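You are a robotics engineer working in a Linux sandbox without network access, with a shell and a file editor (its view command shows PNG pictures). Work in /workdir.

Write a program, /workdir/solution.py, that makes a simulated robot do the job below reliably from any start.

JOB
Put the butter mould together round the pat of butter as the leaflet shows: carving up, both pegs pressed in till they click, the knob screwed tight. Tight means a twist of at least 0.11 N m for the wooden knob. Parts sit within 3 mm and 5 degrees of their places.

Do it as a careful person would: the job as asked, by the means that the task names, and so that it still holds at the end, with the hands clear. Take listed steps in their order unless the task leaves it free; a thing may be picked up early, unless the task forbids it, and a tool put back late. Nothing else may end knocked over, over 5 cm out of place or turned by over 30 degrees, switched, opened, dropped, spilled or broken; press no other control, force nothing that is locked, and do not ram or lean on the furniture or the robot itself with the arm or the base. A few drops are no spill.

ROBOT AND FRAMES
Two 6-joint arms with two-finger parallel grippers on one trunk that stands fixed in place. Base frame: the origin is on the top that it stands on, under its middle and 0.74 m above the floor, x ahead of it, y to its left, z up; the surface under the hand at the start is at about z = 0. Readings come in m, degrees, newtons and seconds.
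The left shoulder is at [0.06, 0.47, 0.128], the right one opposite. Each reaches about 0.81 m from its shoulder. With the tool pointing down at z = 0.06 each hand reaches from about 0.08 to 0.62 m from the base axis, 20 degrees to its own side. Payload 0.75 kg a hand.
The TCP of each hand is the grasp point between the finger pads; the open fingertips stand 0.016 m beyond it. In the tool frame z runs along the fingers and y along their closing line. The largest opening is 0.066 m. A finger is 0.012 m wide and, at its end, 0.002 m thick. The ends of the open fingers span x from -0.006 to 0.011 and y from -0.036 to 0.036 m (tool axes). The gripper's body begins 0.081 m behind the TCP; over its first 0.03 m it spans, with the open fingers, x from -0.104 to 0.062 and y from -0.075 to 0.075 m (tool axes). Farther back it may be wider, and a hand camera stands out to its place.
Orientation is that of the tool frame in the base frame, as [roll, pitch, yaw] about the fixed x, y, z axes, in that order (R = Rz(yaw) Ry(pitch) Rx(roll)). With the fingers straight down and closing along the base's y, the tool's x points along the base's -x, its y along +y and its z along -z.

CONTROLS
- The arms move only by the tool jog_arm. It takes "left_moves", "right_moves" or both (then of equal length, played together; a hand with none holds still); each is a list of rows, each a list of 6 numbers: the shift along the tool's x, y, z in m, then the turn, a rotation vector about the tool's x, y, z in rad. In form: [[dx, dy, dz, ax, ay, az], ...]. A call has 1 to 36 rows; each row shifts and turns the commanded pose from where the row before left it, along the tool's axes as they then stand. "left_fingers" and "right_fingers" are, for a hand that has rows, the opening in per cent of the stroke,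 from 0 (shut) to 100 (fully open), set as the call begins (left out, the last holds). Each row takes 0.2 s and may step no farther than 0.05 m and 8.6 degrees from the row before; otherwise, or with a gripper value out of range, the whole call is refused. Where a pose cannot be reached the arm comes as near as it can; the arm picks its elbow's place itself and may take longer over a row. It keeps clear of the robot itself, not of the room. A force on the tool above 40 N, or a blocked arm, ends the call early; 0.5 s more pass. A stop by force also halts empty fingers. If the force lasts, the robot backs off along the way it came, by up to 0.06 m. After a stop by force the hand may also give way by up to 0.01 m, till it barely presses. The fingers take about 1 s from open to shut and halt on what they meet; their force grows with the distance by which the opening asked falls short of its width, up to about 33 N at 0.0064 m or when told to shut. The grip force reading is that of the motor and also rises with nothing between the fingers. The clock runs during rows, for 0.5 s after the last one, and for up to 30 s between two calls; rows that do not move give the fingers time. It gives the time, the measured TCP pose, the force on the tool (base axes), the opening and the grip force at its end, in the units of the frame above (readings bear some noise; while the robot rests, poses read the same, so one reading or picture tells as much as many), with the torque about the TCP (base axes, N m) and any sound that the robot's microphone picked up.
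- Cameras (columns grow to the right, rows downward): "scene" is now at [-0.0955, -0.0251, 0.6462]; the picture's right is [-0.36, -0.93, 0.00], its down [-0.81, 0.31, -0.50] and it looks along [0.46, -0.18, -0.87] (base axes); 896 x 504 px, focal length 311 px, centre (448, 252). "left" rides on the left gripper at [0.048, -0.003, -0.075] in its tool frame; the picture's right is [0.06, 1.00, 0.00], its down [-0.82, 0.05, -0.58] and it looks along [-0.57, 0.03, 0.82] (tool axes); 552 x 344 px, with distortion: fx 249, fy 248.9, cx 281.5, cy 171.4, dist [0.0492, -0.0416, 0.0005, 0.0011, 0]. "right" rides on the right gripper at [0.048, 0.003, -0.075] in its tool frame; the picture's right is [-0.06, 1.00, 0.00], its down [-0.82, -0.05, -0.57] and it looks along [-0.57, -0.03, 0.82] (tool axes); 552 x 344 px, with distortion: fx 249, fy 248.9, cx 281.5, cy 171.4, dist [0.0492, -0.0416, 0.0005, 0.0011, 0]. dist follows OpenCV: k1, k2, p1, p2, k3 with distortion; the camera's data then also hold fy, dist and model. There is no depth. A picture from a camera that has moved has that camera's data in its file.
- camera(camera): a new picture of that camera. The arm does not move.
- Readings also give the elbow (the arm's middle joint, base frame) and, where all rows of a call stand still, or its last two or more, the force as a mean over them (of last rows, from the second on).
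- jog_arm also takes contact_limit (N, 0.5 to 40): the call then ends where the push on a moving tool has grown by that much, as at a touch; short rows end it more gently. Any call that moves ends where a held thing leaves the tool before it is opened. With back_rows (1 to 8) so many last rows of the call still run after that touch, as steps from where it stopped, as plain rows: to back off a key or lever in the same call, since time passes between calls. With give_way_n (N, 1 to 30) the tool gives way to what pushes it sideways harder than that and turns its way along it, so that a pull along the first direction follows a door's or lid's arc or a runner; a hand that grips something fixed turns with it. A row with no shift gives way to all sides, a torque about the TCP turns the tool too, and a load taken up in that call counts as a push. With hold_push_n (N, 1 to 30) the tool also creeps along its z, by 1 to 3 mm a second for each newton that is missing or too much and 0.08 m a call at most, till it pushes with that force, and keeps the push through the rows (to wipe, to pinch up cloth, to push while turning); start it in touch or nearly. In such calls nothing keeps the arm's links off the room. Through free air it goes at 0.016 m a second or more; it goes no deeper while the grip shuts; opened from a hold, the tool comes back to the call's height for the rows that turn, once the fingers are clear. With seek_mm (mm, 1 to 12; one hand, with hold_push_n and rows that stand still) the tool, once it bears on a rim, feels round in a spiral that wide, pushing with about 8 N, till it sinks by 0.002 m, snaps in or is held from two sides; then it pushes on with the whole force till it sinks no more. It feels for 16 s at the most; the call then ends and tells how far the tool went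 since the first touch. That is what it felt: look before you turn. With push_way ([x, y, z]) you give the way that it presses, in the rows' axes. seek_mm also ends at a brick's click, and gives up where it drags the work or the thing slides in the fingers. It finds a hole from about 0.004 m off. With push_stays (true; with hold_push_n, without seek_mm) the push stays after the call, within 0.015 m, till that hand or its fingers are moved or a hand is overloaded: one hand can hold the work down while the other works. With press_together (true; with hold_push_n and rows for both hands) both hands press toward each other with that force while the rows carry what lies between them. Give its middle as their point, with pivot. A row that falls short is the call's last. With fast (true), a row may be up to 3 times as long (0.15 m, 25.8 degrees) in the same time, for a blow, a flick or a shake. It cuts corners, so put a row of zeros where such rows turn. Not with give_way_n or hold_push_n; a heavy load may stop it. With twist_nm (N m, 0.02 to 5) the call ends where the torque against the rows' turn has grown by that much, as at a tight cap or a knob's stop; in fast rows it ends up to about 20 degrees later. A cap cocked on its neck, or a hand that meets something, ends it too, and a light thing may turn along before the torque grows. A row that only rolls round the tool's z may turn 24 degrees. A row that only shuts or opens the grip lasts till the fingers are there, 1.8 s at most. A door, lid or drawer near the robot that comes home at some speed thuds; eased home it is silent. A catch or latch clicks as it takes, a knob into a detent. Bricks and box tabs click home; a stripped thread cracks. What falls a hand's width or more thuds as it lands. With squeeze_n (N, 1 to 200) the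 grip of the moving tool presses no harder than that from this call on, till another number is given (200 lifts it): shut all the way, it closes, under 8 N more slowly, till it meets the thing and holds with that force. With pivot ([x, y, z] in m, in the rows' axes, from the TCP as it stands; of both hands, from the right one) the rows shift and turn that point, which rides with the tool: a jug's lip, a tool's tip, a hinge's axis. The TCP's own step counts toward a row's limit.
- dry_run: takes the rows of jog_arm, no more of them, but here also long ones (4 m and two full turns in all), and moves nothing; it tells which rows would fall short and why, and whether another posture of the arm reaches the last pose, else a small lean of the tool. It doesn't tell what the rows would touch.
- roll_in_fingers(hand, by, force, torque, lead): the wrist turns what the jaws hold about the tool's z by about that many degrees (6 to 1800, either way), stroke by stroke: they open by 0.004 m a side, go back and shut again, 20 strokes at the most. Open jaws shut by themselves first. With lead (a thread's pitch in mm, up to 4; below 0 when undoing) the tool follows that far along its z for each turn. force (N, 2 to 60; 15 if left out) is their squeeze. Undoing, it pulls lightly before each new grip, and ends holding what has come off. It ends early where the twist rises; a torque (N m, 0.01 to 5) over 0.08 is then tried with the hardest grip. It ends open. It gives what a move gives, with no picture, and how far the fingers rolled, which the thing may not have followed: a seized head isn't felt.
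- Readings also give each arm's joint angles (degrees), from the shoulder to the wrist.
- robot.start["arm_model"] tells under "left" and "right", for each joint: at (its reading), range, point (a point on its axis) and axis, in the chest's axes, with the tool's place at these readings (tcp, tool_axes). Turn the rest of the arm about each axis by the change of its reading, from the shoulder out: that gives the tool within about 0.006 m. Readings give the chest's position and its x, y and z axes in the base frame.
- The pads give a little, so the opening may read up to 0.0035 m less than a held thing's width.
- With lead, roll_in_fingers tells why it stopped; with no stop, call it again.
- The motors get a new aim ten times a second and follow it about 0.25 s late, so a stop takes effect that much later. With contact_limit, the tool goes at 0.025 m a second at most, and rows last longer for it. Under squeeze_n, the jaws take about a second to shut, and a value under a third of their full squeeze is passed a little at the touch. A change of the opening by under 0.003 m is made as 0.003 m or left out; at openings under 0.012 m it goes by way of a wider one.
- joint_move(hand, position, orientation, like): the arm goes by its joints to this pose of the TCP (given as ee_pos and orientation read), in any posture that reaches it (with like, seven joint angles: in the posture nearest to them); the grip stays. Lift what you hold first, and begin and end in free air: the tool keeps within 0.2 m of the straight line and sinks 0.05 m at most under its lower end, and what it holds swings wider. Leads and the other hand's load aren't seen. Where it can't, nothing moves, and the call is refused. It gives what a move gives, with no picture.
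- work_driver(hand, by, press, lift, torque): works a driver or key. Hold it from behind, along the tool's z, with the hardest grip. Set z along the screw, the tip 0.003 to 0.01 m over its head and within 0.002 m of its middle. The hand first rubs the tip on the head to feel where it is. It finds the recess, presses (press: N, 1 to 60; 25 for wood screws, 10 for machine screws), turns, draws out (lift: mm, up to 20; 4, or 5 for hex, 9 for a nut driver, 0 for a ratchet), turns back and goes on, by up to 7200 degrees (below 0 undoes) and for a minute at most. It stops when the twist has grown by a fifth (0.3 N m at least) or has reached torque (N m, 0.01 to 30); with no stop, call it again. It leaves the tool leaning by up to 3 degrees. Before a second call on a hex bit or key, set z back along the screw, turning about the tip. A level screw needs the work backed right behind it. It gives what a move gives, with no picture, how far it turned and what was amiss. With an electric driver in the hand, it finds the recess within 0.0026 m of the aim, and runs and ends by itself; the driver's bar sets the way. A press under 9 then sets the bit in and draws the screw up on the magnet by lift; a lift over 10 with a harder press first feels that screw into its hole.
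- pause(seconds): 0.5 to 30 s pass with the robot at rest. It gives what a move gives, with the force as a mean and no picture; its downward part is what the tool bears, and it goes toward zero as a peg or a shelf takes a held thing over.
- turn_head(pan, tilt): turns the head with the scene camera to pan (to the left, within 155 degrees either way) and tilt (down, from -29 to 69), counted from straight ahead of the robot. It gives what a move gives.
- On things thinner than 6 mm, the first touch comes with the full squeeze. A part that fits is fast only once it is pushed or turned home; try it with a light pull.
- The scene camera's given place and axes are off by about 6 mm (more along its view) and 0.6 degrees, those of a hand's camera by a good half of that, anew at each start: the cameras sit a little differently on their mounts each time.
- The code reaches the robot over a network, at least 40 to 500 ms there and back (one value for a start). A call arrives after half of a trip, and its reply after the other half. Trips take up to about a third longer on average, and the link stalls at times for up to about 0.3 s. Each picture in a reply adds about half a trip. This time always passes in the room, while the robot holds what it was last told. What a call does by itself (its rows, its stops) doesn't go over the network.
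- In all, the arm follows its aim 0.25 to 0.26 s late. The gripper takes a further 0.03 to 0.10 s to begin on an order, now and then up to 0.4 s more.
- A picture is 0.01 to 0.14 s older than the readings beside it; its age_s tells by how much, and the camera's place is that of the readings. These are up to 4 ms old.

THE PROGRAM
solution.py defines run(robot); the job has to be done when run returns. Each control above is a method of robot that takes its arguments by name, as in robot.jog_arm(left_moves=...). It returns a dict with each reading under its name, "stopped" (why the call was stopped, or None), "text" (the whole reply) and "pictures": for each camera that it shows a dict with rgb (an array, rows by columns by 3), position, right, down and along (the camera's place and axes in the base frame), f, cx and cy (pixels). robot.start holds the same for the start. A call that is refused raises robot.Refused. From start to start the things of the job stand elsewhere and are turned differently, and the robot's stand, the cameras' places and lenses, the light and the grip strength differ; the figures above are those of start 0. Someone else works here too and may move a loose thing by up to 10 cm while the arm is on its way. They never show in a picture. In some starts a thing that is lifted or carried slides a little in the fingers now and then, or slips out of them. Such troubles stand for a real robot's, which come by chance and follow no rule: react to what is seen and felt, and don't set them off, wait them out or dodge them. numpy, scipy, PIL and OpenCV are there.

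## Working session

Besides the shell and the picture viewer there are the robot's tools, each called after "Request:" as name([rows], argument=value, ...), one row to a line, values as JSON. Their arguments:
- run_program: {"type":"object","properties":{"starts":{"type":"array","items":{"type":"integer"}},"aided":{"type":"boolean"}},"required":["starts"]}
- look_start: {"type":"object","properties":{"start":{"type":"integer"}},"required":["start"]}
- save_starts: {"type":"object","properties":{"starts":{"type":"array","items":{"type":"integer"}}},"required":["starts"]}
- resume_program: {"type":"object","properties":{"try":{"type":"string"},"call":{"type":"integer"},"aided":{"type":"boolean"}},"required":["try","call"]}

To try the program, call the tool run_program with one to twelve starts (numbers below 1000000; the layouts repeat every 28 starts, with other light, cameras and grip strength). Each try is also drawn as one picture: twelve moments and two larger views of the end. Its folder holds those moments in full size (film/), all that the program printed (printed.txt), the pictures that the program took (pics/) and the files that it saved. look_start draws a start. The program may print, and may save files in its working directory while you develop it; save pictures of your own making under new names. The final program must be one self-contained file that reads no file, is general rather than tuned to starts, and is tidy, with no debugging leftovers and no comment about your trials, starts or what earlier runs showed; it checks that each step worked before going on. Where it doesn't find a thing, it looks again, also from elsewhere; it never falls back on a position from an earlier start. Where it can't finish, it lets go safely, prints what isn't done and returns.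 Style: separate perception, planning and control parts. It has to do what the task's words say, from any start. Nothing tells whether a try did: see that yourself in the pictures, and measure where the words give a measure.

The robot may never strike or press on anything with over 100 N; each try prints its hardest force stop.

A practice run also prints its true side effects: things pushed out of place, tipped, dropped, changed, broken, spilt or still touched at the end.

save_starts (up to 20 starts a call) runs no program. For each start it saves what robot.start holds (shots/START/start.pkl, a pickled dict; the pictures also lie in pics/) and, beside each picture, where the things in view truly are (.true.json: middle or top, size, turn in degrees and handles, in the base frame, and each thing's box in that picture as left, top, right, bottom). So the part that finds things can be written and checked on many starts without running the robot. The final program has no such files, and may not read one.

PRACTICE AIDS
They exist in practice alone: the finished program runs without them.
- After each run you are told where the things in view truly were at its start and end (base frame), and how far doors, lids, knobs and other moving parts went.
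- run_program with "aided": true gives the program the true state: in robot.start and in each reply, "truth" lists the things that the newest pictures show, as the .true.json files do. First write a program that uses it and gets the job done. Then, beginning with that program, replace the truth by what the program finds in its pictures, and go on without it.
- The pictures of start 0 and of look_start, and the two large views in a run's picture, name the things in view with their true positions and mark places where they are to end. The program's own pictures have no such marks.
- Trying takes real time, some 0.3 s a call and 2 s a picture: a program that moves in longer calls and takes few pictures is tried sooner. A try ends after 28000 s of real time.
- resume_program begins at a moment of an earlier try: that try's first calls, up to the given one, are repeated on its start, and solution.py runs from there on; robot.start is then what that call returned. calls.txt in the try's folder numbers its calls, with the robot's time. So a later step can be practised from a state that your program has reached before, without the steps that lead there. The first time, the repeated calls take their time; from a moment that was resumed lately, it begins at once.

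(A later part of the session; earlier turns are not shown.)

```bash
cd /workdir; grep 'fits\|sunk\|==\|seated\|ck \|Trouble\|stands' runs/028_start28/printed.txt | cut -c1-130 | head -90
```

```text
== end
  fits 0.72/700 0.84/68 0.80/746 0.91/190
  stands [16.56 -2.21 78.66  3.75 17.76  0.62]
  fits 0.66/625 0.90/69 0.80/710 0.93/199
  stands [16.84 -2.37 68.18  4.04 18.12  1.33]
   read sunk 4.6
  fits 0.57/575 0.81/64 0.73/648 0.92/167
  stands [15.05 -6.5  58.61  3.35 15.1   0.5 ]
   sunk 4.2 of 5.0
   read sunk 14.3
  fits 0.75/418 0.94/65 0.82/625 0.89/158
  stands [ 0.41 -0.31 47.72 -0.15 -0.29  0.24]
   sunk 14.2 of 14.0
  fits 0.79/255 0.96/51 0.77/625 0.70/38
  stands [-0.71 -0.61  4.74 -1.23  0.62  0.01]
  seated 0.75 99 [-0.69 -2.07  0.28 -0.61 -0.49  0.42]
[ck e2 call 218 t=506 real 53 robot 44]
== yoke
  fits 0.82/350 0.87/87 0.73/955 0.72/213
  stands [-1.49 -4.28 42.62  2.71  1.08 -0.38]
  fits 0.82/257 0.88/88 0.74/948 0.79/213
  stands [-1.58 -4.66 34.55  2.93  0.34 -0.43]
   read sunk 6.4
  fits 0.83/189 0.85/87 0.75/943 0.78/207
  stands [-0.97 -0.98 23.84  2.7  -0.01 -0.5 ]
   sunk 6.1 of 5.0
   read sunk 15.0
  fits 0.83/179 0.81/87 0.72/892 0.80/179
  stands [-0.57  0.   13.32 -0.14 -0.26 -0.37]
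   sunk 14.6 of 12.0
  fits 0.75/279 0.79/88 0.70/940 0.69/195
  stands [-0.85  0.79 13.6   0.35 -9.92 -0.57]
   read sunk 3.9
  fits 0.72/204 0.74/87 0.73/865 0.70/165
  stands [-2.12  1.05  5.18 -0.47 -8.12 -0.03]
   sunk 3.8 of 5.0
   read sunk 8.4
  fits 0.77/166 0.75/87 0.77/864 0.86/104
  stands [-0.51  0.36 -0.05  0.07 -0.1   0.08]
   sunk 8.1 of 8.0
  seated 0.93 168 [-0.71  0.45 -0.28  0.18  0.26 -0.04]
[ck y1 call 264 t=594 real 115 robot 93]
== yoke
  fits 0.86/364 0.84/89 0.81/771 0.77/176
  stands [ 0.13 -3.87 45.23  3.51 -0.08 -0.22]
  fits 0.81/322 0.85/88 0.83/716 0.82/193
  stands [-1.06 -3.85 35.81  3.3  -0.18 -0.21]
   read sunk 3.8
  fits 0.79/297 0.90/88 0.77/705 0.83/201
  stands [ 1.25  0.41 25.72  2.4  -0.31 -0.51]
   sunk 4.1 of 5.0
   read sunk 10.9
  fits 0.81/250 0.86/89 0.82/671 0.78/193
  stands [ 1.73 -0.67 18.04  0.17  0.14 -0.01]
   sunk 10.1 of 12.0
  fits 0.82/204 0.85/88 0.81/651 0.79/188
  stands [ 1.13  0.44 15.29  0.22  9.97 -0.25]
   read sunk 0.1
  fits 0.82/209 0.80/88 0.81/644 0.81/171
  stands [ 2.98 -0.4   8.88  0.46  8.62 -0.24]
   sunk 0.2 of 5.0
  fits 0.80/206 0.86/88 0.83/643 0.78/179
  stands [ 1.07 -0.08 13.3   0.1  10.07 -0.05]
   read sunk 3.4
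  fits 0.78/215 0.77/88 0.80/653 0.78/165
  stands [ 2.3  -0.72  5.82  0.22  8.6  -0.03]
   sunk 3.2 of 5.6
   read sunk 6.2
  fits 0.78/192 0.74/88 0.80/653 0.80/142
  stands [ 0.57  0.3   1.93  0.23  0.24 -0.04]
   sunk 6.1 of 8.0
  seated 0.84 218 [ 1.6   2.6  -1.2   0.5  -0.32  0.66]
[ck y2 call 317 t=702 real 196 robot 161]
[ck pegheld call 334 t=741 real 214 robot 175]
  fits 0.77/284 0.75/122 0.87/579 0.70/120
  stands [32.95 -1.93 84.83  0.12 20.78 -0.16]
[ck peghover call 338 t=752 real 222 robot 181]
[ck end call 338 t=752 real 222 robot 181]
```

```bash
cd /workdir; wc -l src/*.py dev/*.py
```

```text
   185 src/a_geometry.py
   230 src/b_models.py
   391 src/c_perception.py
   130 src/d_world.py
   368 src/e_planning.py
   135 src/f_arm.py
   206 src/g_job.py
    48 dev/bot.py
     6 dev/build.py
  1645 dev/built.py
    20 dev/c1.py
    10 dev/c2.py
    12 dev/exp.py
    69 dev/f1.py
    40 dev/harness.py
    31 dev/head.py
    14 dev/j1.py
     4 dev/j2.py
     9 dev/j3.py
     7 dev/k1.py
    11 dev/k2.py
     9 dev/k3.py
    24 dev/k4.py
    18 dev/k5.py
    43 dev/kin.py
    35 dev/load.py
    12 dev/mont.py
    25 dev/p1.py
    14 dev/p2.py
    12 dev/p3.py
    27 dev/peck.py
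    14 dev/raw.py
    17 dev/s1.py
    17 dev/s2.py
    14 dev/show.py
    18 dev/t1.py
    15 dev/t2.py
    18 dev/t3.py
    41 dev/t4.py
    26 dev/t5.py
    36 dev/t6.py
    12 dev/t7.py
     8 dev/v1.py
    10 dev/v2.py
    16 dev/v3.py
     7 dev/v4.py
   178 dev/vis0.py
  4237 total
```

```bash
cd /workdir; cat src/a_*.py src/b_*.py
```

```text
"""Assembles the butter mould with two arms, as its leaflet shows.

The file has five parts: geometry, the models of the things, perception,
planning, and control. Poses are 4 x 4 matrices in the base frame, in metres.
"""
import copy
import functools
import itertools

import cv2
import numpy as np
from scipy.optimize import least_squares, linprog
from scipy.spatial import cKDTree
from scipy.spatial.transform import Rotation

# ======================================================================
# Geometry
# ======================================================================

MM = 1e-3
DEG = np.pi / 180
EYE = np.eye(3)
X, Y, Z = EYE


class Trouble(Exception):
    """A step that did not work out."""


def turn(vector):
    return Rotation.from_rotvec(vector).as_matrix()


def turn_vector(rotation):
    return Rotation.from_matrix(rotation).as_rotvec()


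def frame(rotation=EYE, position=(0, 0, 0)):
    pose = np.eye(4)
    pose[:3, :3], pose[:3, 3] = rotation, position
    return pose


def at(x, y, z, yaw=0):
    """A level pose, from millimetres and degrees."""
    return frame(turn(Z * yaw * DEG), np.array([x, y, z]) * MM)


def inverse(pose):
    return frame(pose[:3, :3].T, -pose[:3, :3].T @ pose[:3, 3])


def carry(pose, points):
    """Points of a frame as its parent sees them; poses may come in a stack."""
    return points @ np.swapaxes(pose[..., :3, :3], -1, -2) + pose[..., None, :3, 3]


def nudged(pose, change):
    """The pose shifted and turned about its own origin, along its parent's axes."""
    return frame(turn(change[3:]) @ pose[:3, :3], pose[:3, 3] + change[:3])


def shifted(pose, shift):
    return frame(pose[:3, :3], pose[:3, 3] + shift)


def difference(pose, other):
    """The change by which `nudged` takes `other` to `pose`."""
    return np.r_[pose[:3, 3] - other[:3, 3], turn_vector(pose[:3, :3] @ other[:3, :3].T)]


def lever(arm):
    """Turns a change of a pose into the change of a pose that is fixed to it, so far off."""
    return np.block([[EYE, np.cross(arm, EYE)], [0 * EYE, EYE]])


def apart(pose, other):
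    change = difference(pose, other)
    return np.linalg.norm(change[:3]), np.linalg.norm(change[3:])


def line(start, end, step, twist=None):
    """Evenly spaced poses after `start` and up to `end`."""
    count = int(max(np.divide(apart(end, start), [step, twist or step / MM * 0.4 * DEG]))) + 1
    return [nudged(start, difference(end, start) * (k + 1) / count) for k in range(count)]


def unit(vectors):
    return vectors / (np.linalg.norm(vectors, axis=-1, keepdims=True) + 1e-12)


def span(reach, step):
    count = int(round(reach / step))
    return np.arange(-count, count + 1) * step


def spread(shift, tilt):
    """Six standard deviations from millimetres and degrees, one or three of each."""
    return np.r_[np.broadcast_to(shift, 3) * MM, np.broadcast_to(tilt, 3) * DEG]


def box(x0, x1, y0, y1, z0, z1):
    """Lower and upper corner of a box, from millimetres."""
    return np.sort(np.array([[x0, y0, z0], [x1, y1, z1]], float), axis=0) * MM


def box_distance(points, boxes):
    """Signed distance from each point to the nearest of the boxes."""
    excess = np.abs(points[..., None, :] - boxes.mean(1)) - (boxes[:, 1] - boxes[:, 0]) / 2
    outside = np.sqrt((np.maximum(excess, 0) ** 2).sum(-1))
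    return (outside + np.minimum(excess.max(-1), 0)).min(-1)


def box_points(bounds, step):
    """Points that cover the faces of a box."""
    axes = [np.linspace(low, high, 1 + int(np.ceil((high - low) / step))) for low, high in bounds.T]
    points = np.array(list(itertools.product(*axes)))
    return points[(np.isclose(points, bounds[0]) | np.isclose(points, bounds[1])).any(1)]


def behind(points, eye, boxes):
    """Which points the boxes hide from the eye."""
    ray = eye - points
    ray[np.abs(ray) < 1e-12] = 1e-12
    first = (boxes[:, 0] + 0.05 * MM - points[:, None]) / ray[:, None]
    second = (boxes[:, 1] - 0.05 * MM - points[:, None]) / ray[:, None]
    enter, leave = np.minimum(first, second).max(2), np.maximum(first, second).min(2)
    return ((leave > np.maximum(enter, 0)) & (enter < 1)).any(1)


class Kinematics:
    """One arm's chain of six joints; the angles carry the right arm's signs."""

    UPPER_ARM = np.array([0.05955, 0, 0.3])
    FOREARM, HAND = 0.3, 0.1998
    BEND = np.arctan2(UPPER_ARM[0], UPPER_ARM[2])
    LOW = np.array([-100, -100, 22, -150, 8, -170]) * DEG
    HIGH = np.array([100, 68, 170, 150, 123, 170]) * DEG

    def __init__(self, shoulder):
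        self.shoulder = np.array(shoulder, float)

    @staticmethod
    def about_z(angle):
        c, s = np.cos(angle), np.sin(angle)
        return np.array([[c, -s, 0], [s, c, 0], [0, 0, 1]])

    @staticmethod
    def about_y(angle):
        c, s = np.cos(angle), np.sin(angle)
        return np.array([[c, 0, s], [0, 1, 0], [-s, 0, c]])

    def chain(self, q):
        """The elbow's place, the wrist's place and the tool's pose."""
        upper = self.about_z(q[0]) @ self.about_y(q[1])
        fore = upper @ self.about_y(q[2])
        tool = fore @ self.about_z(q[3]) @ self.about_y(q[4]) @ self.about_z(q[5])
        elbow = self.shoulder + upper @ self.UPPER_ARM
        wrist = elbow + fore[:, 2] * self.FOREARM
        return elbow, wrist, frame(tool, wrist + tool[:, 2] * self.HAND)

    def forward(self, q):
        return self.chain(q)[2]

    def solve(self, pose):
        """Joint angles for the pose, elbow up; the arm is straight where it is out of reach."""
        wrist = pose[:3, 3] - pose[:3, 2] * self.HAND - self.shoulder
        upper, fore = np.linalg.norm(self.UPPER_ARM), self.FOREARM
        bend = np.arccos(np.clip((wrist @ wrist - upper ** 2 - fore ** 2) / (2 * upper * fore), -1, 1))
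        waist = np.arctan2(wrist[1], wrist[0])
        shoulder = (np.arctan2(np.hypot(wrist[0], wrist[1]), wrist[2]) - self.BEND
                    - np.arctan2(fore * np.sin(bend), upper + fore * np.cos(bend)))
        elbow = bend + self.BEND
        rest = (self.about_z(waist) @ self.about_y(shoulder + elbow)).T @ pose[:3, :3]
        return np.array([waist, shoulder, elbow, np.arctan2(rest[1, 2], rest[0, 2]),
                         np.arccos(np.clip(rest[2, 2], -1, 1)), np.arctan2(rest[2, 1], -rest[2, 0])])

    def levers(self, q):
        """How far the tool sinks for each radian that a joint turns."""
        height = self.forward(q)[2, 3]
        return np.array([height - self.forward(q + 1e-4 * step)[2, 3] for step in np.eye(6)]) / 1e-4

    def within_limits(self, q):
        return bool(np.all(q > self.LOW) and np.all(q < self.HIGH))


# ======================================================================
# Models of the things (millimetres; a part's origin is the middle of its top)
# ======================================================================


class Solid:
    """Boxes that hide what lies behind them and are in the way."""

    def __init__(self, boxes):
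        self.boxes = np.array(boxes)
        self.bounds = np.array([self.boxes[:, 0].min(0), self.boxes[:, 1].max(0)])


class Shape(Solid):
    """A solid of boxes less boxes, or a turned profile, with the edges that pictures show.

    Marks are thin lines that help to find the shape but not to measure it; their edge numbers are negative.
    """

    def __init__(self, add=(), cut=(), circles=(), lines=(), marks=(), profile=None, rounding=0):
        self.rounding = rounding * MM
        self.profile = None if profile is None else np.array(profile, float) * MM
        segments = [np.array(line, float) * MM for line in lines]
        circles = [np.array(circle, float) * MM for circle in circles]
        if profile is None:
            boxes, edges = self.carve(add, cut)
            segments += [edge - np.sign(edge - boxes[0].mean(0)) * self.rounding for edge in edges]
        else:
            pairs = zip(profile, profile[1:])
            boxes = [box(-r, r, -r, r, z0, z1) for (r0, z0), (r1, z1) in pairs for r in [0.42 * (r0 + r1)]]
            circles += [np.array([0, 0, z, r]) for r, z in self.profile]
        pieces = [self.along_line(*segment) for segment in segments]
        pieces += [self.along_circle(*circle) for circle in circles]
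        marks = [self.along_line(*np.array(mark, float) * MM) for mark in marks]
        self.points, self.tangents, edge = self.joined(marks + pieces)
        self.edge = edge - len(marks)
        super().__init__(boxes)
        self.skin = np.concatenate([box_points(b, 8 * MM) for b in self.boxes])
        self.core = np.concatenate([0.6 * box_points(b, 12 * MM) + 0.4 * b.mean(0) for b in self.boxes])

    @staticmethod
    def carve(add, cut):
        """Boxes that fill the solid, and its edges."""
        corners = np.array(list(add) + list(cut))
        grid = [np.unique(corners[:, :, axis].round(7)) for axis in range(3)]
        middles = np.stack(np.meshgrid(*[(g[1:] + g[:-1]) / 2 for g in grid], indexing="ij"), -1)
        full = np.zeros(middles.shape[:3], bool)
        for boxes, value in ((add, True), (cut, False)):
            for low, high in boxes:
                full[np.all((middles > low) & (middles < high), -1)] = value
        edges = []
        for axis in range(3):
            i, j = [other for other in range(3) if other != axis]
            cells = np.pad(full, 1).astype(int).transpose(i, j, axis)
            sharp = (cells[1:, 1:] + cells[:-1, 1:] + cells[1:, :-1] + cells[:-1, :-1]) % 2
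            for a, b in zip(*np.nonzero(sharp.any(2))):
                for ends in np.nonzero(np.diff(sharp[a, b]))[0].reshape(-1, 2):
                    edge = np.zeros((2, 3))
                    edge[:, i], edge[:, j], edge[:, axis] = grid[i][a], grid[j][b], grid[axis][ends]
                    edges.append(edge)
        boxes, left = [], full.copy()
        while left.any():
            low = np.array(np.unravel_index(np.argmax(left), left.shape))
            high = low + 1
            for axis, step in enumerate(np.eye(3, dtype=int)):
                while high[axis] < full.shape[axis] and full[tuple(map(slice, low, high + step))].all():
                    high = high + step
                while low[axis] > 0 and full[tuple(map(slice, low - step, high))].all():
                    low = low - step
            left[tuple(map(slice, low, high))] = False
            boxes.append([[grid[axis][corner[axis]] for axis in range(3)] for corner in (low, high)])
        return np.array(boxes), edges

    @staticmethod
    def along_line(start, end):
        length = np.linalg.norm(end - start)
        count = int(np.clip(length / (1.5 * MM), 1, 45))
        margin = min(0.5, 0.7 * MM / length)
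        share = margin + (1 - 2 * margin) * (np.arange(count) + 0.5) / count
        return start + (end - start) * share[:, None], np.tile(unit(end - start), (count, 1))

    @staticmethod
    def along_circle(x, y, z, radius):
        angle = np.linspace(0, 2 * np.pi, int(np.clip(radius * 4 / MM, 12, 40)), endpoint=False)
        cos, sin, zero = np.cos(angle), np.sin(angle), 0 * angle
        return [x, y, z] + radius * np.c_[cos, sin, zero], np.c_[-sin, cos, zero]

    @staticmethod
    def joined(pieces):
        edge = np.concatenate([[k] * len(points) for k, (points, _) in enumerate(pieces)])
        return np.concatenate([p for p, _ in pieces]), np.concatenate([t for _, t in pieces]), edge

    def outline(self, eye):
        """The edge points that the shape itself leaves in sight, their tangents and edge numbers."""
        points, tangents, edge = self.points, self.tangents, self.edge
        if self.profile is not None:
            points, tangents, edge, seen = self.turned_outline(eye)
        elif self.rounding:
            outward = np.sign(points - self.bounds.mean(0)) * (1 - np.abs(tangents))
            normal = unit(np.cross(tangents, eye - points))
            normal *= np.sign((normal * outward).sum(1))[:, None]
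            points, seen = points + normal * self.rounding, (normal * outward > -1e-6).all(1)
        else:
            seen = ~behind(points, eye, self.boxes)
        return points[seen], tangents[seen], edge[seen]

    def turned_outline(self, eye):
        points, tangents, edge = self.points, self.tangents, self.edge
        bearing, distance = np.arctan2(eye[1], eye[0]), np.hypot(eye[0], eye[1]) + 1e-9
        for (r0, z0), (r1, z1) in zip(self.profile, self.profile[1:]):
            cos = (r0 + (r1 - r0) / (z1 - z0 - 1e-9) * (eye[2] - z0)) / distance
            for angle in bearing + np.arccos(cos) * np.array([1, -1]) if abs(cos) < 1 else ():
                out = np.array([np.cos(angle), np.sin(angle), 0])
                more, along = self.along_line(out * r0 + Z * z0, out * r1 + Z * z1)
                points, tangents = np.r_[points, more], np.r_[tangents, along]
                edge = np.r_[edge, [edge[-1] + 1] * len(more)]
        steps = np.geomspace(0.5 * MM, 0.11, 40)[:, None, None]
        probe = points + unit(eye - points) * steps
        radius = np.interp(-probe[..., 2], -self.profile[:, 1], self.profile[:, 0], left=0, right=0)
        return points, tangents, edge, ~(np.hypot(probe[..., 0], probe[..., 1]) < radius - 0.03 * MM).any(0)


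class Group(Solid):
    """Shapes that stand square to one another, as one shape."""

    def __init__(self, members):
        self.members = members
        super().__init__([np.sort(carry(pose, b), axis=0) for shape, pose in members for b in shape.boxes])
        self.core = np.concatenate([carry(pose, shape.core) for shape, pose in members])

    def outline(self, eye):
        pieces = []
        for k, (shape, pose) in enumerate(self.members):
            points, tangents, edge = shape.outline(carry(inverse(pose), eye[None])[0])
            pieces.append((carry(pose, points), tangents @ pose[:3, :3].T, np.where(edge < 0, edge, edge + 1000 * k)))
        points, tangents, edge = map(np.concatenate, zip(*pieces))
        seen = ~behind(points, eye, self.boxes)
        return points[seen], tangents[seen], edge[seen]


def both_ends(*boxes):
    return [b for one in boxes for b in (one, np.sort(one * [-1, 1, 1], axis=0))]


def both_sides(*boxes):
    return [b for one in boxes for b in (one, np.sort(one * [1, -1, 1], axis=0))]


BOARD_TOP, BASE_TOP = 12 * MM, 32 * MM
SHAPES = {
    "base": Shape([box(-105, 105, -60, 60, -20, 0)],
                  [box(-49.9, 49.9, -29.9, 29.9, -4, 1)] + both_sides(box(-30.4, 30.4, 31.6, 40.4, -12, 1)),
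                  circles=[(73, 0, 0, 4.3), (-73, 0, 0, 4.3)]),
    "block": Shape([box(-49.5, 49.5, -29.5, 29.5, -12, 0)], circles=[(0, 0, 0, 5.2)],
                   marks=[[(-41, y, 0), (41, y, 0)] for y in (-23.9, 23.9)]
                   + [[(x, -20, 0), (x, 20, 0)] for x in (-44.4, 44.4)]),
    "butter": Shape([box(-47, 47, -27, 27, -40, 0)], rounding=4.2),
    "side": Shape([box(-90, 90, -6, 6, -62, 0), box(-30, 30, -4, 4, -72, -62)],
                  both_ends(box(49.6, 58.6, 1, 7, -63, 1), box(64.6, 81.5, -7, 7, -8, 1))),
    "end": Shape([box(-4, 4, -34.5, 34.5, -62, 0)]),
    "yoke": Shape([box(-8, 8, -53, 53, -34, 0)], [box(-9, 9, -43, 43, -35, -14)], circles=[(0, 0, 0, 4.6)]),
    "peg": Shape(profile=[(5, 0), (9, -4), (9, -15.5), (4, -20), (4, -96.5)]),
    "plate": Shape([box(-49, 49, -29, 29, -12, 0)]),
    "knob": Shape(profile=[(12, 0), (16, -5), (15.1, -17.7), (10.2, -23), (9.8, -32)]),
    "board": Shape([box(-155, 155, -420, 420, -12, 0), box(23, 127, -280, -190, 0, 14),
                    box(-127, -43, -223, -147, 0, 16), box(69, 101, -50, 50, 0, 34.5)]),
}

# What else stands about: the leaning leaflet (in the work board's frame), the camera's pole and the arms' feet.
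LEAFLET = Solid([box(0, 20, -235, 235, 0, 300)]), at(165, 272, -12) @ frame(turn(Y * 28 * DEG))
STANDS = Solid([box(-50, 65, -55, 55, 0, 30), box(-60, 40, -35, 35, 0, 200), box(-90, 15, -35, 35, 0, 400)]
               + both_sides(box(-150, 110, 365, 575, 0, 22), box(0, 170, 420, 530, 0, 22),
                            box(-20, 140, 392, 548, 0, 170))), np.eye(4)

FOREARM = Solid([box(-30, 330, -35, 35, -35, 35)])

# Log red over green, log blue over green and log green, each against the work board's.
RED_WOOD, PALE_WOOD, DARK_WOOD = (1.35, -1.16, -0.3), (0.69, -0.69, 1.1), (1.1, -0.7, -1.4)
COLOURS = {"base": RED_WOOD, "plate": RED_WOOD, "butter": (0.52, -1.44, 1.5), "yoke": DARK_WOOD,
           "knob": DARK_WOOD, "block": PALE_WOOD, "side": PALE_WOOD, "end": PALE_WOOD, "peg": PALE_WOOD}

# Where the racks hold their parts, in the work board's frame.
RACKED = {"side": [at(43, -235, 76, -90), at(107, -235, 76, -90)],
          "end": [at(-85, -161, 62, -90), at(-85, -209, 62, -90)],
          "peg": [at(85, 28, 96.5), at(85, -28, 96.5)]}

# Where the parts belong, in the base's frame, and the turns that leave each part as it is.
SEATS = {"block": [at(0, 0, 8)], "butter": [at(0, 0, 48)], "side": [at(0, -36, 62), at(0, 36, 62, 180)],
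         "end": [at(54.1, 0, 62), at(-54.1, 0, 62)], "yoke": [at(73, 0, 68), at(-73, 0, 68)],
         "peg": [at(73, 0, 87.5), at(-73, 0, 87.5)], "plate": [at(0, 0, 60)], "knob": [at(0, 0, 92)]}
ROUND = [at(0, 0, 0, yaw) for yaw in range(0, 360, 20)]
ALIKE = {kind: {"side": ROUND[:1], "peg": ROUND, "knob": ROUND}.get(kind, ROUND[::9]) for kind in SEATS}

# The ways in which a loose part may lie.
ON_X_FACE, ON_Y_FACE = turn(Y * 90 * DEG), turn(X * 90 * DEG)
LYING = {"yoke": [EYE, ON_X_FACE], "side": [ON_Y_FACE, ON_Y_FACE.T], "end": [ON_X_FACE], "peg": [ON_X_FACE]}

# The edges of a finger that its camera sees, from the finger's inner face.
FINGER_TIP, FINGER_HEEL = np.array([9.13, 0.23, 17.19]) * MM, np.array([-0.82, -0.25, 15.99]) * MM
FINGER_INNER, FINGER_OUTER = np.array([-21.35, 5.53, -40]) * MM, np.array([15.18, 15.58, -15]) * MM
FINGER_END, PADS = np.array([4, 0, 16.5]) * MM, np.array([4, 0, 11.5]) * MM


def on_finger(points, side, opening):
    return points * [1, side, 1] + Y * side * opening / 2


def finger_shape(opening):
    lines = [(FINGER_TIP, FINGER_HEEL), (FINGER_HEEL, FINGER_INNER), (FINGER_TIP, FINGER_OUTER)]
    return Shape([box(-1, 1, -1, 1, -301, -300)],
                 lines=[on_finger(np.array(line), side, opening) / MM for line in lines for side in (1, -1)])


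@functools.lru_cache(None)
def hand_model(opening):
    """The hand as a shape, and points on it with the room that each of them needs."""
    levels = np.array([17, 14, 10, 5, 0, -8, -18, -30, -42, -56, -74.0])
    back = np.interp(-levels, [-17, 42, 56, 74], [-1, -33, -33, -22])
    front = np.interp(-levels, [-17, 42, 56, 74], [9.5, 26, 26, 22])
    inner = opening / MM / 2 + np.interp(-levels, [-10, 42], [0, 4])
    outer = opening / MM / 2 + np.interp(-levels, [-17, 42], [2, 29])
    finger = np.array([(x, side * y, z) for z, x0, x1, y0, y1 in zip(levels, back, front, inner, outer)
                       for x in np.linspace(x0, x1, 5) for y in (y0, y1) for side in (1, -1)]) * MM
    body = [box(-28, 28, -76, 76, -106, -74), box(35, 63, -13, 13, -88, -62),
            box(-110, -28, -23, 23, -137, -82), box(-35, 35, -38, 38, -225, -106)]
    points = np.concatenate([finger] + [box_points(b, 14 * MM) for b in body])
    slabs = both_sides(*[box(back[k + 1], front[k + 1], inner[k], outer[k + 1], levels[k + 1], levels[k])
                         for k in range(len(levels) - 1)])
    return Solid(np.array(slabs + body)), points, np.interp(-points[:, 2], [-0.005, 0.07], [0, 0.007])
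```

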